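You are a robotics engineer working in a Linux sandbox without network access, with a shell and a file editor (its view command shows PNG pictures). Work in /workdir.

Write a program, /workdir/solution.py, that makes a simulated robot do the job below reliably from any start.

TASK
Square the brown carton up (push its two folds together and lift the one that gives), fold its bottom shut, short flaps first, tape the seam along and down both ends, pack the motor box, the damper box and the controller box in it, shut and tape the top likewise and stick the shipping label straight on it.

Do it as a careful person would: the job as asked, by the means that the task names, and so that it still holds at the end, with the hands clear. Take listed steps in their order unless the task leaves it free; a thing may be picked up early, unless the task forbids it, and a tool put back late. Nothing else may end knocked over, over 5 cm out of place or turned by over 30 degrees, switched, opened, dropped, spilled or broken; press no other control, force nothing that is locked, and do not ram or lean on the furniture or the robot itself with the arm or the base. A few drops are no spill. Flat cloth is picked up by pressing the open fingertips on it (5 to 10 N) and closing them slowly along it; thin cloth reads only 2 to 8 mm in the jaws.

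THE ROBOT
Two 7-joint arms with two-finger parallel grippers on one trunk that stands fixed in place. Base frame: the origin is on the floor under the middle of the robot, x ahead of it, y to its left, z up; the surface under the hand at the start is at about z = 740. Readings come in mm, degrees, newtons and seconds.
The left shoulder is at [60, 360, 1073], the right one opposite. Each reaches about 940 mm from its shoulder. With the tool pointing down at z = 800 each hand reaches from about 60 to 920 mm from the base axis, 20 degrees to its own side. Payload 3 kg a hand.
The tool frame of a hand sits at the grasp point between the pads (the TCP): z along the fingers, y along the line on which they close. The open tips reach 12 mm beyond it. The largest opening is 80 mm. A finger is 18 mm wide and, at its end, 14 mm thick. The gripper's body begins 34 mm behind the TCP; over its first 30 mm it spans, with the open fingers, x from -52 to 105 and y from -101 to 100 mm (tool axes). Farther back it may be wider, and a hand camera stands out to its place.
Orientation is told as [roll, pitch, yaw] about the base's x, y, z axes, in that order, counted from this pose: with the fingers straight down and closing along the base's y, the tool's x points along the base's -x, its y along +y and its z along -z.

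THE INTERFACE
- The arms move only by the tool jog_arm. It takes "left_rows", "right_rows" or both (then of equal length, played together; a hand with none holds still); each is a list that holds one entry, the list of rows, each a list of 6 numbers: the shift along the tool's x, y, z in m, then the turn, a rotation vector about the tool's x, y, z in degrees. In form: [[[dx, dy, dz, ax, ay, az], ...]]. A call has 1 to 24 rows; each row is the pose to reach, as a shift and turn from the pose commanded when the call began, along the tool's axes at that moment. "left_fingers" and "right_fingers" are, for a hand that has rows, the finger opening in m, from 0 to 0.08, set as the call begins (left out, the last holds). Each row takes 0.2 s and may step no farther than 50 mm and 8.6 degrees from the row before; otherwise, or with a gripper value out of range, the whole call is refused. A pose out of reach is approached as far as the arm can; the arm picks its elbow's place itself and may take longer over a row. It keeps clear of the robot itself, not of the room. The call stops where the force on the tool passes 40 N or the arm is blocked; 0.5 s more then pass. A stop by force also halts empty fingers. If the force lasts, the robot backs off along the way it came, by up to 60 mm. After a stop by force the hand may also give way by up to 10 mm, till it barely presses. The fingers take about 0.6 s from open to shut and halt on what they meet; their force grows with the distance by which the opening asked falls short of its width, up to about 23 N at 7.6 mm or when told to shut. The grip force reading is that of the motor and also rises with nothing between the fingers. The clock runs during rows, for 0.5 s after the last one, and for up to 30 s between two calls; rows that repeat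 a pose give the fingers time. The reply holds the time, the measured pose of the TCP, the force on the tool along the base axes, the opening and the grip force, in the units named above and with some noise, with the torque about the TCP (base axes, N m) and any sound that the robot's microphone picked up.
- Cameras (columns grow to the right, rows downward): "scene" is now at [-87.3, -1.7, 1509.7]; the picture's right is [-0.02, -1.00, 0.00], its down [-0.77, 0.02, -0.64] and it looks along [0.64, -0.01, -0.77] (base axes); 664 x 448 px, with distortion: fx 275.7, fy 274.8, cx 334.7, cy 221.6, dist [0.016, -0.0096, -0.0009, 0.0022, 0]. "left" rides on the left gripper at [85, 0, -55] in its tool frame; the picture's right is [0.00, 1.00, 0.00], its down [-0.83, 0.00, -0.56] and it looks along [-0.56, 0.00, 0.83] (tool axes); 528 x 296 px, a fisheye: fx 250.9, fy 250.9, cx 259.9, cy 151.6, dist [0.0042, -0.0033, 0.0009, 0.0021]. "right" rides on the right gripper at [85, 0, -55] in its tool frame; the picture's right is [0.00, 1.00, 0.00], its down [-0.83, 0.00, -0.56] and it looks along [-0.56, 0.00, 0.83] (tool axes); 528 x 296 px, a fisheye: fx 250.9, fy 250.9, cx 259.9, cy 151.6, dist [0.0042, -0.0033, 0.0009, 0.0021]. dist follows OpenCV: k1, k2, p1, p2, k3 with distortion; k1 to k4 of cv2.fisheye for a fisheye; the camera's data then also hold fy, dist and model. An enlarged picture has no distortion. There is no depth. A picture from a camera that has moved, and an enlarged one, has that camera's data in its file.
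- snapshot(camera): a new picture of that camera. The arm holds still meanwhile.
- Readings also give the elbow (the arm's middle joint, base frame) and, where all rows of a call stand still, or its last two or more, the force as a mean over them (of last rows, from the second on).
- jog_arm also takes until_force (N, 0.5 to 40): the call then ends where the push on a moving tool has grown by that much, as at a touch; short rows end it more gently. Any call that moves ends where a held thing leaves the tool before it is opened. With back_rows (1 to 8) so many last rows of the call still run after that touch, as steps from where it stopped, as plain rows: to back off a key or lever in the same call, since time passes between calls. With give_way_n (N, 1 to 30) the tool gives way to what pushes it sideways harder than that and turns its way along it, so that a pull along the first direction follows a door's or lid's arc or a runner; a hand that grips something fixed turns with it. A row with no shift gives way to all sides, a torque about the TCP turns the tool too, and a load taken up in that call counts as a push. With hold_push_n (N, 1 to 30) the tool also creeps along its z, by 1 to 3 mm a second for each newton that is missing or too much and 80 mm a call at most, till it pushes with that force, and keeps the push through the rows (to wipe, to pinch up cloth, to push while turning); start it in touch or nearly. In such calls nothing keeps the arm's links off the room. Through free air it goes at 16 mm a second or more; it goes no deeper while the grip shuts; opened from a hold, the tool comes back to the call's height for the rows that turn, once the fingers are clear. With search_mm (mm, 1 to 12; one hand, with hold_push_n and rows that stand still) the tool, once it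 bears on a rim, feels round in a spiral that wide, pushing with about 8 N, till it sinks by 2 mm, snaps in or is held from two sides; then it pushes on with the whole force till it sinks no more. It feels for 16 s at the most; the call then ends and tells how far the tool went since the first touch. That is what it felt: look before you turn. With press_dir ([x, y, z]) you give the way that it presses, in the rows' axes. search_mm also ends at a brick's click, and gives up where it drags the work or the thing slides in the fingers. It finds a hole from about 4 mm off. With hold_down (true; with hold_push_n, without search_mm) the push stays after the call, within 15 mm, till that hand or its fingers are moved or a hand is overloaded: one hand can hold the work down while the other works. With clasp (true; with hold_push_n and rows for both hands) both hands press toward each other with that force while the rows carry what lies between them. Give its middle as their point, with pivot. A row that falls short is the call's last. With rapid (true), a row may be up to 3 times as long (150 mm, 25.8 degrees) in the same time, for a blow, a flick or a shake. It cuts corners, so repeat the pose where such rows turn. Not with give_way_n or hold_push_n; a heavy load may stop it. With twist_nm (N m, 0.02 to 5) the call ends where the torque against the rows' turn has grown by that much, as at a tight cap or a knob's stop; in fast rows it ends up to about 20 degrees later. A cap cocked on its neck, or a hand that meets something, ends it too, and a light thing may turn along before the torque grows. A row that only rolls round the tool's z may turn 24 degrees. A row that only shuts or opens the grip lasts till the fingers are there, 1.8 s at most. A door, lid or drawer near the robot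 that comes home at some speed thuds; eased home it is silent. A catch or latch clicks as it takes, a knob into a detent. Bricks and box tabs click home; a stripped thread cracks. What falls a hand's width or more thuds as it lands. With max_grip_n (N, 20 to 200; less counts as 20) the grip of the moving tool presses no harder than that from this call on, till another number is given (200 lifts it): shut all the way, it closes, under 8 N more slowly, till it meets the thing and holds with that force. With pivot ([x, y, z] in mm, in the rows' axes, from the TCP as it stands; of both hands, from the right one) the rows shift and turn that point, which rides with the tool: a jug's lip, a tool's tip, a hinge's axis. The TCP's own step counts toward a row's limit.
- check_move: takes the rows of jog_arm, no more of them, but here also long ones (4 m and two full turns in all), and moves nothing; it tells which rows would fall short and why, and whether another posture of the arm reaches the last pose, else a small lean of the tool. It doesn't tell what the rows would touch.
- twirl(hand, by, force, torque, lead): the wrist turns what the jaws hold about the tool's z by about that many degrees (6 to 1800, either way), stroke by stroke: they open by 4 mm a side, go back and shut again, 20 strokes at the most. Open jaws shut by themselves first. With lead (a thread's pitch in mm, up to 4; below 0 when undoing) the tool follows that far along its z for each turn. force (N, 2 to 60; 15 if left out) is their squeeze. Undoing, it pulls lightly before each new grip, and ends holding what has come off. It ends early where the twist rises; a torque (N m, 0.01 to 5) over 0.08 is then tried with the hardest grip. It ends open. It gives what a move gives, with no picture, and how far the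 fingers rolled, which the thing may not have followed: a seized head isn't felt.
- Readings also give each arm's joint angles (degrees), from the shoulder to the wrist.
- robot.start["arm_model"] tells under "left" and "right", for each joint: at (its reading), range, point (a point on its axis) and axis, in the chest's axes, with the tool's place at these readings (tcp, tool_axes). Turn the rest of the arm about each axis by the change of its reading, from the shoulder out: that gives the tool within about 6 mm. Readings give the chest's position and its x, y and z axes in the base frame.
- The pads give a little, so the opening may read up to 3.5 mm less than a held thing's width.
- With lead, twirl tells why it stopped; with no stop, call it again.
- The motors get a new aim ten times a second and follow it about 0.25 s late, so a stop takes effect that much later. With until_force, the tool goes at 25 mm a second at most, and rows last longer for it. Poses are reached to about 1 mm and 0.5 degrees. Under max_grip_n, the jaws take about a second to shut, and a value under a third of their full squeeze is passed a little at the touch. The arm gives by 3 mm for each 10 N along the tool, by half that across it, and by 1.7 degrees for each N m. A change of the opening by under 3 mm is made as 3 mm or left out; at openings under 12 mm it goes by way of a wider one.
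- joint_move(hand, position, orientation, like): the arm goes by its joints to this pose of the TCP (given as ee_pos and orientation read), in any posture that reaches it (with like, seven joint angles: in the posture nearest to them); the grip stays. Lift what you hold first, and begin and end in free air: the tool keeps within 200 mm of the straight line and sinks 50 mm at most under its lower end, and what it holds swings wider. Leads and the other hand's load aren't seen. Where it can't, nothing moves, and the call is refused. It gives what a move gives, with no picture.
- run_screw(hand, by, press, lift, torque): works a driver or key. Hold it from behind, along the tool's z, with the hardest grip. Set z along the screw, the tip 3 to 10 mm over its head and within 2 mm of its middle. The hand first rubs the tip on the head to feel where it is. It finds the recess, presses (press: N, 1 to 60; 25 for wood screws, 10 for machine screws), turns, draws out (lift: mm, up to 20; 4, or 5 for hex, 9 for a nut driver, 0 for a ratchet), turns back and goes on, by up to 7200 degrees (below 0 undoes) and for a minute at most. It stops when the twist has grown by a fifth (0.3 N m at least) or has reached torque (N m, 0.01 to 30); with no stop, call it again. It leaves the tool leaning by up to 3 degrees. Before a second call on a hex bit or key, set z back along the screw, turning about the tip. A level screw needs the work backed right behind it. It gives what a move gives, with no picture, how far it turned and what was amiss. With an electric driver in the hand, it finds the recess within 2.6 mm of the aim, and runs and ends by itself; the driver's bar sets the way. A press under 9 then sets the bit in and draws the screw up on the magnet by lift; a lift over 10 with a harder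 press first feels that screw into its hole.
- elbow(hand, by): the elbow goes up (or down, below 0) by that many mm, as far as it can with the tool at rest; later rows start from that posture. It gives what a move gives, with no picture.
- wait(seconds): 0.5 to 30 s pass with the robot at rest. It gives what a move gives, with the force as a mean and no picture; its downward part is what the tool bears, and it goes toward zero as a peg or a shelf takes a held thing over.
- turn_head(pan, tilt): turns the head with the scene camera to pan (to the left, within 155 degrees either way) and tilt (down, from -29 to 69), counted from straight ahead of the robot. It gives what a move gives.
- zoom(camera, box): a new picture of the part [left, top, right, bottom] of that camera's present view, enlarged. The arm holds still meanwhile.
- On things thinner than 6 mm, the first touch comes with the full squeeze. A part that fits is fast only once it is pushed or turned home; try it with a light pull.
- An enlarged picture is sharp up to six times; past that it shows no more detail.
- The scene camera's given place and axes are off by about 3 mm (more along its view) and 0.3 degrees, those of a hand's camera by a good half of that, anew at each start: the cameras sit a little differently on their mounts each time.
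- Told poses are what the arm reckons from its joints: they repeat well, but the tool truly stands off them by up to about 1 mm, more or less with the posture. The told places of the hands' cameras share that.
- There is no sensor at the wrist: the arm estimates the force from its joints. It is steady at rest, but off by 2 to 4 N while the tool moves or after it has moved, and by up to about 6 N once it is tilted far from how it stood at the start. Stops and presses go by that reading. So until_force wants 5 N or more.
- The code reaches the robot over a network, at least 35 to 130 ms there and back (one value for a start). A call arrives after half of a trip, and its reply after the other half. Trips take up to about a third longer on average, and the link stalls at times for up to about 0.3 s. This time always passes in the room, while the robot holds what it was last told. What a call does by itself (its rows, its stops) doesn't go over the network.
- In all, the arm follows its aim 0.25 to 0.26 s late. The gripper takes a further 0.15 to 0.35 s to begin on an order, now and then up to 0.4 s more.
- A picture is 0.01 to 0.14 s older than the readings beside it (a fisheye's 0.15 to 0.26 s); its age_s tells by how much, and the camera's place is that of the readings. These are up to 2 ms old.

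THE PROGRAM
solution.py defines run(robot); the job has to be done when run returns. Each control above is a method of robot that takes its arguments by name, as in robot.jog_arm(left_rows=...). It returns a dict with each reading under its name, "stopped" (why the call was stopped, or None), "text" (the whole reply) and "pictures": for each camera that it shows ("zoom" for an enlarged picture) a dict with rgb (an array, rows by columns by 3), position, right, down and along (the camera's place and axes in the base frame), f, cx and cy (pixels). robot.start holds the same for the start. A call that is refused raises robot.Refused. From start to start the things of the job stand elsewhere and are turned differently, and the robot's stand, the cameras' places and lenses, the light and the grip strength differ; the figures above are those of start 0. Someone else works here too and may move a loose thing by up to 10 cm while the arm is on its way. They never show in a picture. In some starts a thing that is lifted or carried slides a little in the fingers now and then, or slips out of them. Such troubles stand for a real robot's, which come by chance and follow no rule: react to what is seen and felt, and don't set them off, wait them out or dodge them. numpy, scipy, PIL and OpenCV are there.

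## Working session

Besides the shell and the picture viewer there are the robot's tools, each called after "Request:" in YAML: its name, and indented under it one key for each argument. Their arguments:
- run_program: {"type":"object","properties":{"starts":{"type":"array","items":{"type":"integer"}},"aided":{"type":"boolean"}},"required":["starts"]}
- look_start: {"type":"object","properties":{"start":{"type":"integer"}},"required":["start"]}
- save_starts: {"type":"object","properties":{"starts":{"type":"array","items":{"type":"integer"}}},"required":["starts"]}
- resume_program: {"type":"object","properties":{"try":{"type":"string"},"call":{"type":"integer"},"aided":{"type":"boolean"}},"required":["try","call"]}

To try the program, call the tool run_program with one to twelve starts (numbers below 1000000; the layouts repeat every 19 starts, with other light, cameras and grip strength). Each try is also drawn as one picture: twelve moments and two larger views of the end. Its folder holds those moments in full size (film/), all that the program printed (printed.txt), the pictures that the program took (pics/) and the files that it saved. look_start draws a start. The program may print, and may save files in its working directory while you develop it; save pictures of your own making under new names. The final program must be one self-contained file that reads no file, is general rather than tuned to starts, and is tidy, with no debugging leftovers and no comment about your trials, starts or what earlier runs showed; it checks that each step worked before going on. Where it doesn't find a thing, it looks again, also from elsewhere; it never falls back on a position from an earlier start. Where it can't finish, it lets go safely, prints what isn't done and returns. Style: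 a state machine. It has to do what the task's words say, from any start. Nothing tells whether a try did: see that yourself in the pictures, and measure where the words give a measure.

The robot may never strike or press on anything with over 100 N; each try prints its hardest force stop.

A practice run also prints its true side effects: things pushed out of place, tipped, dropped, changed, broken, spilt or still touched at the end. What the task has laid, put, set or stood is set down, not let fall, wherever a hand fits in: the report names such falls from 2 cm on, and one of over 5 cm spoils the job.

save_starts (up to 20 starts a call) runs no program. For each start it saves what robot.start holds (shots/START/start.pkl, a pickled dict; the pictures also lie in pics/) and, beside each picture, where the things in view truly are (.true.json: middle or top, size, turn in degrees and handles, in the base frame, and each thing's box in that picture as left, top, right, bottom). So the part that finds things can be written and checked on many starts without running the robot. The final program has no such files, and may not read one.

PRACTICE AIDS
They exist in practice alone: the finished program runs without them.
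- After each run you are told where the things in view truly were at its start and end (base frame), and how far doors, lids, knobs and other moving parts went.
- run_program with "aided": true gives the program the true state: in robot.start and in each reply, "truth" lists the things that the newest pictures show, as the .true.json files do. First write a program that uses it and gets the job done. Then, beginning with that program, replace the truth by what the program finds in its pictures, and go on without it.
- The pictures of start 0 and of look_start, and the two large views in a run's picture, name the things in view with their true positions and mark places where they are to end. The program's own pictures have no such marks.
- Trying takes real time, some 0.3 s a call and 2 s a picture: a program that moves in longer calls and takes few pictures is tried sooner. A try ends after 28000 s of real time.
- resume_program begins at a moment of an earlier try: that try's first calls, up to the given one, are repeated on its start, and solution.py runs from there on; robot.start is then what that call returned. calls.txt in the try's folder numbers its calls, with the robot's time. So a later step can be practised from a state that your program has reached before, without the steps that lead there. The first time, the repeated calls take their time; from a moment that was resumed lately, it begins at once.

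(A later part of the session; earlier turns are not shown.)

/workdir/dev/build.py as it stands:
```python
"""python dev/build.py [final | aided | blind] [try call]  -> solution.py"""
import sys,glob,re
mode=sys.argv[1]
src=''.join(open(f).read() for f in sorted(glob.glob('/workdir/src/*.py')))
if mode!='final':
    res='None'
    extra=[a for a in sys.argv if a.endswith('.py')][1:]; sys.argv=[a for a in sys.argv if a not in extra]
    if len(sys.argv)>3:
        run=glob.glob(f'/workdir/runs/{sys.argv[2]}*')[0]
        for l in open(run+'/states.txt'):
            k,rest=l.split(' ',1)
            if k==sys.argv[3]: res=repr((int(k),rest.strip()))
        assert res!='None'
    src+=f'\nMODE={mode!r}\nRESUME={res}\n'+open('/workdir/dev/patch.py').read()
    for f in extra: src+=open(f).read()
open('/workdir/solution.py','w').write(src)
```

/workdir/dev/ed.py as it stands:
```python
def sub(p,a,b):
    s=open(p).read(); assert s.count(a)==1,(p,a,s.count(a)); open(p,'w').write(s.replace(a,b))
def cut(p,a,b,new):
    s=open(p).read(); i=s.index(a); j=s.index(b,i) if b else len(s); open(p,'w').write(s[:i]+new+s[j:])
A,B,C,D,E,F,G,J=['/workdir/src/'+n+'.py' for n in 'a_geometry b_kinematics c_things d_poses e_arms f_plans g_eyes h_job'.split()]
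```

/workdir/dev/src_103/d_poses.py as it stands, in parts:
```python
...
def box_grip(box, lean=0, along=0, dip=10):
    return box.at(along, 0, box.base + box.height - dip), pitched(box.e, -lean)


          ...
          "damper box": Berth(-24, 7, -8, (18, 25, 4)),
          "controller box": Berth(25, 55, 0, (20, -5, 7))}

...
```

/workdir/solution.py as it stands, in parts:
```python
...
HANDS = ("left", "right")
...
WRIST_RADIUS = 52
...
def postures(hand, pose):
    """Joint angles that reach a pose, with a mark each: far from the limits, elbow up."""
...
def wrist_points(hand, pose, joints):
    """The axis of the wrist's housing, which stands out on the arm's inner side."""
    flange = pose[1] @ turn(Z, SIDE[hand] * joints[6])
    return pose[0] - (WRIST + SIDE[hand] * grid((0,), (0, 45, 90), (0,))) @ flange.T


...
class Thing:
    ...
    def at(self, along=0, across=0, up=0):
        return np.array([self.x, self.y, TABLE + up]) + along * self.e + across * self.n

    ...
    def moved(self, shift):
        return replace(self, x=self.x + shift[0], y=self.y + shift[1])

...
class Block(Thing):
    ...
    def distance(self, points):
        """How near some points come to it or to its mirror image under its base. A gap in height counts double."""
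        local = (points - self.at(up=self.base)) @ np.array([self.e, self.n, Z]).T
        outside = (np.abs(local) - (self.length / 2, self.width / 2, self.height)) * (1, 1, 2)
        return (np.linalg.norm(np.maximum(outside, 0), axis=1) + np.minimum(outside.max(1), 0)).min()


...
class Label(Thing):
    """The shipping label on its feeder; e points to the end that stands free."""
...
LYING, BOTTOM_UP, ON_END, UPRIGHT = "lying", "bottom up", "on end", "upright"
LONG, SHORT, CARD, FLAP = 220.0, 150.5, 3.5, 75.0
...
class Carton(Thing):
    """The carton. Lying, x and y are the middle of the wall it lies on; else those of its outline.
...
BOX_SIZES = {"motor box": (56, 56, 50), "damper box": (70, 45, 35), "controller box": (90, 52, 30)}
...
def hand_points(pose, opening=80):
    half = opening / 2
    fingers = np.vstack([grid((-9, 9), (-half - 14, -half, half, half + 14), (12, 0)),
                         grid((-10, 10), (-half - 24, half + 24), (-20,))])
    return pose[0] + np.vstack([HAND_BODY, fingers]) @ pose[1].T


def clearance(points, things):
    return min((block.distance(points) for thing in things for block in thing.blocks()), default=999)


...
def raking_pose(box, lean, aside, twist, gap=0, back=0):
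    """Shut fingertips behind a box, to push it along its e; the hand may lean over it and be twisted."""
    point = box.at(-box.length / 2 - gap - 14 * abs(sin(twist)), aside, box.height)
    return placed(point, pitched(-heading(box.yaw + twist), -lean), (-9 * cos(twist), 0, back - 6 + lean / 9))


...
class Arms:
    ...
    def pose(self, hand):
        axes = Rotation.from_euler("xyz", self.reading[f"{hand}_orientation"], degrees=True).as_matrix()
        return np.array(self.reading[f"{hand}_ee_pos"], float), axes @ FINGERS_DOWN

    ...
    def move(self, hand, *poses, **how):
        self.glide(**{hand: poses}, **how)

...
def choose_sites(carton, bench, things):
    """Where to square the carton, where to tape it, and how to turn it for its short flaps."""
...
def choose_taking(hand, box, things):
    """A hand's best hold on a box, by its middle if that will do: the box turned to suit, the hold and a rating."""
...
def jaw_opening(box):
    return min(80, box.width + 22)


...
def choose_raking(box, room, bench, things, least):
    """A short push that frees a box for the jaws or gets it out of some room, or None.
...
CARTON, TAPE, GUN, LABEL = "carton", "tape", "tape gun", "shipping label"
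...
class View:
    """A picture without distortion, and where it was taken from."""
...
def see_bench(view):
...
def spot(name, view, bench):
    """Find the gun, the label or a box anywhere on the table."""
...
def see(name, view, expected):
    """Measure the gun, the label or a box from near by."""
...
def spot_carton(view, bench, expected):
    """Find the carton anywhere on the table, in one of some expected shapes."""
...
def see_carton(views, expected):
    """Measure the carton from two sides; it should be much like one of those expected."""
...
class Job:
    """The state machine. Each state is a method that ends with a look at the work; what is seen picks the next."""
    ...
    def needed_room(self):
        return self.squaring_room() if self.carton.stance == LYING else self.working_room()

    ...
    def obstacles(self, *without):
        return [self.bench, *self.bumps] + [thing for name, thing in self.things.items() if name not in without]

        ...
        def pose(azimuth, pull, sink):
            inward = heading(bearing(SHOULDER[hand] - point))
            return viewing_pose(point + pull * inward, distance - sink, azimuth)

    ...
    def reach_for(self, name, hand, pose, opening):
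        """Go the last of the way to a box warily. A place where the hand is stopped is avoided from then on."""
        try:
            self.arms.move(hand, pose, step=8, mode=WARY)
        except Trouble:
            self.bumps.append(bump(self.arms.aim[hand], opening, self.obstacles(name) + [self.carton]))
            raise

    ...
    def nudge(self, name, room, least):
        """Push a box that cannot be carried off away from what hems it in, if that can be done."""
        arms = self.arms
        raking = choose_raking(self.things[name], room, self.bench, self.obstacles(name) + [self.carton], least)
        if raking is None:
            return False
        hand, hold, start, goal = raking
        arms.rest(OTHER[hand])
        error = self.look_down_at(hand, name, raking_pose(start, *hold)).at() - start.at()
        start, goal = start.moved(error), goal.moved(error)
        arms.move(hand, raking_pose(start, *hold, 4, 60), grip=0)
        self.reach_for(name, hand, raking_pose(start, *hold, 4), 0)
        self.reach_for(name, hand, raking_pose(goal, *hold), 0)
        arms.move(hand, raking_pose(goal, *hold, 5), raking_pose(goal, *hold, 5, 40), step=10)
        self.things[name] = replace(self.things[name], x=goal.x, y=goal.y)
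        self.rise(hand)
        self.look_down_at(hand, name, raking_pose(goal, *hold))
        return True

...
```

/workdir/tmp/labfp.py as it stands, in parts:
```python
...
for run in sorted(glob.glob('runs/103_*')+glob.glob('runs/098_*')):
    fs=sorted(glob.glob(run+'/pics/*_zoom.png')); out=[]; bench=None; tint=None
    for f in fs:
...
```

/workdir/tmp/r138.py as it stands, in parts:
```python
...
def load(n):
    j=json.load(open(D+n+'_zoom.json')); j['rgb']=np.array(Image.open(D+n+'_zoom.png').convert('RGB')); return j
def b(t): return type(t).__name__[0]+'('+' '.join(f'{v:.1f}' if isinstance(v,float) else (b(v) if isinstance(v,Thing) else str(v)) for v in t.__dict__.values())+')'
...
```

View /workdir/tmp/a.png

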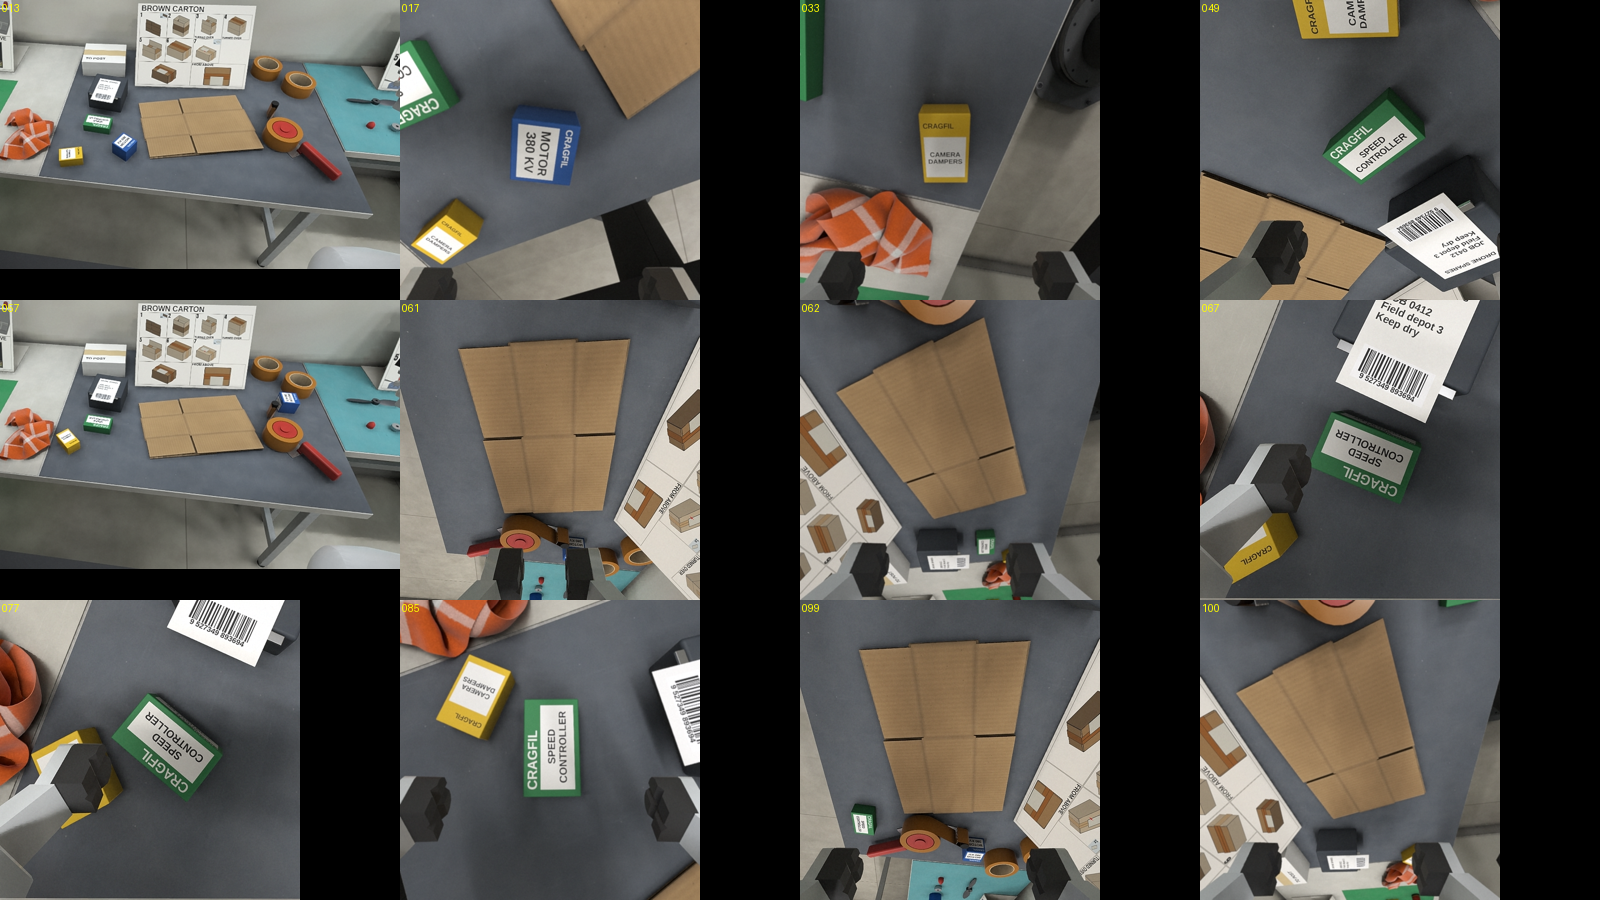

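```bash
cd /workdir && cat > tmp/r161.py <<'E'
import sys,json,glob; sys.path.insert(0,'.')
import solution as S
from solution import *
from PIL import Image
import warnings; warnings.simplefilter('ignore')
for D,ids in (('runs/113_start161/pics/',None),('runs/112_start142/pics/',None)):
    def load(n):
        j=json.load(open(D+n+'_zoom.json')); j['rgb']=np.array(Image.open(D+n+'_zoom.png').convert('RGB')); return j
    def b(t): return type(t).__name__[0]+'('+' '.join(f'{v:.1f}' if isinstance(v,float) else (b(v) if isinstance(v,Thing) else str(v)) for v in t.__dict__.values())+')'
    ids=[p[-12:-9] for p in sorted(glob.glob(D+'*_zoom.png'))]; print(ids[:14])
    v=View(load(ids[0])); bench=see_bench(v); c0=Carton(0,0,-95,LYING,2)
    rough=spot_carton(v,bench,[c0]); vl,vr=View(load(ids[1])),View(load(ids[2])); c=see_carton([vl,vr],[rough]); err=np.clip(rough.at(SHORT/2)-c.at(SHORT/2),-20,20)
    v2=View(load(ids[3]),v.table_tint); v2.origin-=err; bench=see_bench(v2)
    things={n:spot(n,v2,bench) for n in [GUN,LABEL,*BOX_SIZES]}
    print(b(c),err,{n:b(t) for n,t in things.items()})
    n='controller box'; obs=[bench,c,things[GUN],things[LABEL]]
    for hand in HANDS:
        box,hold,r=choose_taking(hand,things[n],obs); print(hand,b(box),hold,round(r,1))
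        for lab in (things[LABEL],Label(713,153,173)):
            for bx in (box,replace(box,x=604,y=165)):
                P=hand_points(box_grip(bx,*hold),jaw_opening(box)); d=[clearance(p[None],[lab]) for p in P]; k=np.argmin(d)
                g=box_grip(bx,*hold); print('   ',round(d[k],1),'tool',((P[k]-g[0])@g[1]).round(),'label axes',((P[k]-lab.at())@np.array([lab.e,lab.n,Z]).T).round())
E
python tmp/r161.py | cut -c1-420; cat runs/112_start142/printed.txt | cut -c1-200; grep -n "def box_grip" -A8 src/d_poses.py
```

```text
['004', '008', '009', '013', '017', '033', '049', '057', '061', '062', '067', '077', '085', '099']
C(636.9 -95.3 -76.6 lying 2 0 0 0 0 False) [7.39547889 4.7626397  0.        ] {'tape gun': 'G(596.6 -460.3 30 0)', 'shipping label': 'L(710.9 152.1 172.5 75)', 'motor box': 'B(505.4 61.3 -25.0 56 56 50 0)', 'damper box': 'B(452.0 220.5 105.0 70 45 35 0)', 'controller box': 'B(597.9 162.7 88.8 90 52 30 0)'}
left B(597.9 162.7 -91.2 90 52 30 0) (45, -31.0, 7) -42.0
    -12.6 tool [  20. -101.  -34.] label axes [ 18. -47.  61.]
    -9.5 tool [  20. -101.  -34.] label axes [ 12. -50.  61.]
    -13.6 tool [  20. -101.  -34.] label axes [ 19. -46.  61.]
    -10.6 tool [  20. -101.  -34.] label axes [ 13. -49.  61.]
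right B(597.9 162.7 88.8 90 52 30 0) (0, 31.0, 7) -62.5
    -18.7 tool [-20. 101. -34.] label axes [ 14. -18.  57.]
    -24.5 tool [-20. 101. -34.] label axes [  8. -21.  57.]
    -16.9 tool [-20. 101. -34.] label axes [ 16. -17.  57.]
    -22.7 tool [-20. 101. -34.] label axes [ 10. -20.  57.]
['003', '008', '009', '013', '017', '033', '051', '058', '062', '063', '068', '078', '081', '094']
C(638.8 -94.6 -77.4 lying 2 0 0 0 0 False) [-3.26975377 -4.39078055  0.        ] {'tape gun': 'G(596.2 -457.2 30.0 0)', 'shipping label': 'L(711.8 150.7 172.5 75)', 'motor box': 'B(510.4 61.5 57.5 56 56 50 0)', 'damper box': 'B(455.8 219.3 105.0 70 45 35 0)', 'controller box': 'B(602.4 160.7 85.0 90 52 30 0)'}
left B(602.4 160.7 85.0 90 52 30 0) (45, -31.0, 7) -63.7
    -19.1 tool [ 20. 101. -34.] label axes [ 7. 41. 61.]
    -23.6 tool [ 20. 101. -34.] label axes [ 6. 36. 61.]
    -16.8 tool [ 20. 101. -34.] label axes [ 8. 43. 61.]
    -21.3 tool [ 20. 101. -34.] label axes [ 7. 39. 61.]
right B(602.4 160.7 85.0 90 52 30 0) (45, -31.0, 7) -63.7
    -19.1 tool [ 20. 101. -34.] label axes [ 7. 41. 61.]
    -23.6 tool [ 20. 101. -34.] label axes [ 6. 36. 61.]
    -16.8 tool [ 20. 101. -34.] label axes [ 8. 43. 61.]
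    -21.3 tool [ 20. 101. -34.] label axes [ 7. 39. 61.]
clear_table: stopped in row 8 (left hand): the force on the tool changed by as much as was asked; the commanded pose now lies on the row's line, as far along as the tool got
pack: the motor box has moved
All done.
126:def box_grip(box, lean=0, along=0, dip=10):
127-    return box.at(along, 0, box.base + box.height - dip), pitched(box.e, -lean)
128-
129-
130-@dataclass(frozen=True)
131-class Berth:
132-    """Where a box goes in the carton, and the hold on it that keeps the hand off the walls."""
133-    across: float
134-    base: float
```

```bash
cd /workdir && grep -n "def raking_pose" -A10 src/d_poses.py; grep -n "def viewing_pose" -A10 src/d_poses.py; cat > tmp/r161b.py <<'E'
import sys,json,glob; sys.path.insert(0,'.')
from solution import *
import warnings; warnings.simplefilter('ignore')
for D,n,m in (('runs/113_start161/pics/','049','067'),('runs/112_start142/pics/','051','068')):
  for k in (n,m):
    i=int(k)-1
    fs=sorted(glob.glob(D+'*left.json')); f=[x for x in fs if int(x[len(D):len(D)+3])<=int(k)][-1]
    j=json.load(open(f)); right,down,along=[np.array(j[a]) for a in ('right','down','along')]
    C=np.array([[0,1,0],[-.83,0,-.56],[-.56,0,.83]]); C/=np.linalg.norm(C,axis=1)[:,None]
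    R=np.array([right,down,along]).T@C; p=np.array(j['position'])-R@np.array([85,0,-55]); pose=(p-150*Z,R)
    print(f[-14:],pose[0].round(),'z',R[:,2].round(2),'y',R[:,1].round(2))
    lab=Label(713,153,173); P=hand_points(pose,0); d=np.array([clearance(q[None],[lab]) for q in P])
    for kk in np.argsort(d)[:3]: print('   ',round(d[kk],1),'tool',((P[kk]-pose[0])@R).round(),'label axes',((P[kk]-lab.at())@np.array([lab.e,lab.n,Z]).T).round())
    print('   lowest',P[:,2].min().round())
E
python tmp/r161b.py; ls runs/113_start161/pics | sed -n 85,125p | grep png | tr '\n' ' '
```

```text
10:def raking_pose(box, lean, aside, twist, gap=0, back=0):
11-    """Shut fingertips behind a box, to push it along its e; the hand may lean over it and be twisted."""
12-    point = box.at(-box.length / 2 - gap - 14 * abs(sin(twist)), aside, box.height)
13-    return placed(point, pitched(-heading(box.yaw + twist), -lean), (-9 * cos(twist), 0, back - 6 + lean / 9))
14-
15-
16-def backing_pose(carton, shear, back=0, up=0):
17-    """The left fingertips behind the lying carton's left fold, leaning away as the wall comes up."""
18-    lean = np.interp(shear, (32, 60), (0, 22))
19-    point = carton.at(-LONG / 2 - 1 - back, 0, 2 + up + 18 * sin(lean))
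20-    return placed(point, pitched(-carton.e, lean), (-9, 0, 12))
186:def viewing_pose(point, distance, azimuth):
187-    """A hand with its camera looking down at a point from one side."""
188-    side = heading(azimuth)
189-    return placed(point + distance * (side * cos(57) + Z * sin(57)), pitched(side, 8), (85, 0, -55))
190-
191-
192-def swinging(hand, start, end, taken):
193-    """Poses from one to the other, turning the way round that the wrist can since it took up a pose."""
194-    def wrist_yaw(pose):
195-        joints, marks = postures(hand, pose)
196-        return bearing(pose[0] - SHOULDER[hand]) + SIDE[hand] * (joints[marks.argmax(), 6] if len(marks) else 0)
/000_left.json [506. 273. 863.] z [ 0. -0. -1.] y [-0.  1. -0.]
    173.4 tool [ -9. -14.  12.] label axes [210. -81. 111.]
    178.8 tool [-9. -0. 12.] label axes [211. -95. 111.]
    178.8 tool [-9. -0. 12.] label axes [211. -95. 111.]
   lowest 851.0
/000_left.json [506. 273. 863.] z [ 0. -0. -1.] y [-0.  1. -0.]
    173.4 tool [ -9. -14.  12.] label axes [210. -81. 111.]
    178.8 tool [-9. -0. 12.] label axes [211. -95. 111.]
    178.8 tool [-9. -0. 12.] label axes [211. -95. 111.]
   lowest 851.0
/000_left.json [509. 206. 875.] z [ 0. -0. -1.] y [-0.  1. -0.]
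    169.7 tool [ -9. -14.  12.] label axes [198. -15. 123.]
    171.1 tool [-9.  0. 12.] label axes [200. -29. 123.]
    171.1 tool [-9.  0. 12.] label axes [200. -29. 123.]
   lowest 863.0
/000_left.json [509. 206. 875.] z [ 0. -0. -1.] y [-0.  1. -0.]
    169.7 tool [ -9. -14.  12.] label axes [198. -15. 123.]
    171.1 tool [-9.  0. 12.] label axes [200. -29. 123.]
    171.1 tool [-9.  0. 12.] label axes [200. -29. 123.]
   lowest 863.0
315_zoom.png 316_zoom.png 320_zoom.png 338_zoom.png 339_zoom.png 343_zoom.png 360_zoom.png 361_zoom.png 373_zoom.png 374_zoom.png 386_zoom.png 387_zoom.png 400_zoom.png 401_zoom.png 415_zoom.png 416_zoom.png 427_zoom.png 428_zoom.png 432_zoom.png 474_zoom.png 
```

```bash
cd /workdir && cat > tmp/r161b.py <<'E'
import sys,json,glob; sys.path.insert(0,'.')
import solution as S
from solution import *
from PIL import Image
import warnings; warnings.simplefilter('ignore')
for D,look,later in (('runs/113_start161/pics/','049','057'),('runs/112_start142/pics/','051','058')):
    def load(n):
        j=json.load(open(D+n+'_zoom.json')); j['rgb']=np.array(Image.open(D+n+'_zoom.png').convert('RGB')); return j
    def b(t): return type(t).__name__[0]+'('+' '.join(f'{v:.1f}' if isinstance(v,float) else (b(v) if isinstance(v,Thing) else str(v)) for v in t.__dict__.values())+')'
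    ids=[p[-12:-9] for p in sorted(glob.glob(D+'*_zoom.png'))]
    v=View(load(ids[0])); bench=see_bench(v); c0=Carton(0,0,-95,LYING,2)
    rough=spot_carton(v,bench,[c0]); vl,vr=View(load(ids[1])),View(load(ids[2])); c=see_carton([vl,vr],[rough]); err=np.clip(rough.at(SHORT/2)-c.at(SHORT/2),-20,20)
    v2=View(load(ids[3]),v.table_tint); v2.origin-=err; bench=see_bench(v2)
    things={n:spot(n,v2,bench) for n in [GUN,LABEL,*BOX_SIZES]}
    v3=View(load(later),v.table_tint); v3.origin-=err
    for n in ('motor box','damper box'): things[n]=spot(n,v3,bench)
    job=Job.__new__(Job); job.__dict__.update(bench=bench,carton=c,things=things,bumps=[],done=set(),gun_home=things[GUN],outcome=None)
    job.squaring_site,job.folding_site,job.taping_site=choose_sites(c,bench,job.obstacles(*BOX_SIZES))
    n='controller box'; obs=job.obstacles(n)+[c]
    hand,hold,start,goal=choose_raking(things[n],job.needed_room(),bench,obs,16)
    print(hand,hold,b(start),b(goal),'cam',load(look)['position'],'planned cam',(raking_pose(start,*hold)[0]+150*Z+raking_pose(start,*hold)[1]@np.array([85,0,-55])).round())
    seen=see(n,View(load(look),v.table_tint),things[n]); print('seen',b(seen)); e=seen.at()-start.at()
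    for lab in (things[LABEL],Label(713,153,173)):
      for back in (60,30,15,8,0):
        pose=raking_pose(start.moved(e),*hold,4,back); R=pose[1]; P=hand_points(pose,0); d=np.array([clearance(q[None],[lab]) for q in P]); kk=d.argmin()
        print('   ',back,round(d[kk],1),'tool',((P[kk]-pose[0])@R).round(),'label axes',((P[kk]-lab.at())@np.array([lab.e,lab.n,Z]).T).round(),'box',round(seen.distance(P),1),'others',[round(clearance(P,[o])) for o in obs],'low',P[:,2].min().round())
    j,m=postures(hand,pose); print('wrist',[round(clearance(wrist_points(hand,pose,j[m.argmax()]),[o])-WRIST_RADIUS) for o in obs],j[m.argmax()].round())
E
python tmp/r161b.py | cut -c1-220
```

```text
left (0, 0, 45) B(597.9 162.7 -91.2 90 52 30 0) B(596.9 117.7 -91.2 90 52 30 0) cam [536.1, 282.2, 967.9] planned cam [536. 284. 969.]
seen B(603.4 161.5 85.2 90 52 30 0)
    60 52.8 tool [-9. 14. 12.] label axes [103. -63.  72.] box 84.0 others [93, 526, 53, 662, 87, 229] low 812.0
    30 47.7 tool [-20.  29. -34.] label axes [ 86. -68.  88.] box 24.1 others [75, 516, 48, 652, 47, 204] low 782.0
    15 21.0 tool [-52.  13. -45.] label axes [ 71. -35.  84.] box 1.6 others [56, 513, 21, 649, 45, 187] low 767.0
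    8 13.7 tool [-52.  13. -45.] label axes [ 71. -35.  77.] box 1.6 others [43, 512, 14, 648, 45, 178] low 760.0
    0 13.5 tool [-52.  13. -45.] label axes [ 71. -35.  69.] box 1.6 others [27, 510, 14, 646, 45, 169] low 752.0
    60 53.9 tool [-9. 14. 12.] label axes [105. -63.  72.] box 84.0 others [93, 526, 53, 662, 87, 229] low 812.0
    30 48.3 tool [-20.  29. -34.] label axes [ 87. -67.  88.] box 24.1 others [75, 516, 48, 652, 47, 204] low 782.0
    15 22.1 tool [-52.  13. -45.] label axes [ 72. -35.  84.] box 1.6 others [56, 513, 21, 649, 45, 187] low 767.0
    8 15.3 tool [-52.  13. -45.] label axes [ 72. -35.  77.] box 1.6 others [43, 512, 14, 648, 45, 178] low 760.0
    0 15.2 tool [-52.  13. -45.] label axes [ 72. -35.  69.] box 1.6 others [27, 510, 14, 646, 45, 169] low 752.0
wrist [248, 654, 292, 786, 340, 449] [-29.  44.  41. 120. -52.  35.   2.]
left (0, 0, -45) B(602.4 160.7 85.0 90 52 30 0) B(606.3 205.5 85.0 90 52 30 0) cam [527.4, 48.0, 968.8] planned cam [528.  47. 969.]
seen B(605.2 168.2 85.2 90 52 30 0)
    60 44.1 tool [ -9. -14.  12.] label axes [93. 63. 72.] box 84.0 others [188, 392, 44, 514, 429, 143] low 812.0
    30 40.3 tool [-20. -29. -34.] label axes [75. 65. 88.] box 24.1 others [146, 378, 40, 502, 406, 98] low 782.0
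    15 17.9 tool [-52. -13. -45.] label axes [65. 31. 84.] box 2.1 others [131, 375, 18, 498, 398, 83] low 767.0
    8 8.2 tool [-52. -13. -45.] label axes [65. 31. 77.] box 2.1 others [125, 374, 8, 497, 395, 79] low 760.0
    0 8.0 tool [-52. -13. -45.] label axes [65. 31. 69.] box 2.1 others [121, 373, 8, 496, 390, 78] low 752.0
    60 46.2 tool [ -9. -14.  12.] label axes [95. 65. 72.] box 84.0 others [188, 392, 44, 514, 429, 143] low 812.0
    30 42.1 tool [-20. -29. -34.] label axes [76. 67. 88.] box 24.1 others [146, 378, 40, 502, 406, 98] low 782.0
    15 18.5 tool [-52. -13. -45.] label axes [66. 32. 84.] box 2.1 others [131, 375, 18, 498, 398, 83] low 767.0
    8 9.4 tool [-52. -13. -45.] label axes [66. 32. 77.] box 2.1 others [125, 374, 8, 497, 395, 79] low 760.0
    0 9.2 tool [-52. -13. -45.] label axes [66. 32. 69.] box 2.1 others [121, 373, 8, 496, 390, 78] low 752.0
wrist [280, 542, 283, 684, 540, 399] [  8.  39.  17. 115. -22.  29.  80.]
```

```bash
cd /workdir && python - <<'E'
import sys; sys.path.insert(0,'dev')
from ed import *
sub(J,'''        arms = self.arms
        raking = choose_raking(self.things[name], room, self.bench, self.obstacles(name) + [self.carton], least)
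''','''        arms, things = self.arms, self.obstacles(name) + [self.carton]
        raking = choose_raking(self.things[name], room, self.bench, things, least)
''')
sub(J,'''        arms.move(hand, raking_pose(start, *hold, 4, 60), grip=0)
        self.reach_for(name, hand, raking_pose(start, *hold, 4), 0)
''','''        gap = max((4, 7, 10), key=lambda gap: min(
            gap - 2, clearance(hand_points(raking_pose(start, *hold, gap), 0), things)))
        arms.move(hand, raking_pose(start, *hold, gap, 60), grip=0)
        self.reach_for(name, hand, raking_pose(start, *hold, gap), 0)
''')
E
awk 'length>120' src/*.py; python dev/build.py final; cp solution.py dev/final_114.py; python dev/proof.py 112 129 130 131 132 135
```

```text
(no output)
```

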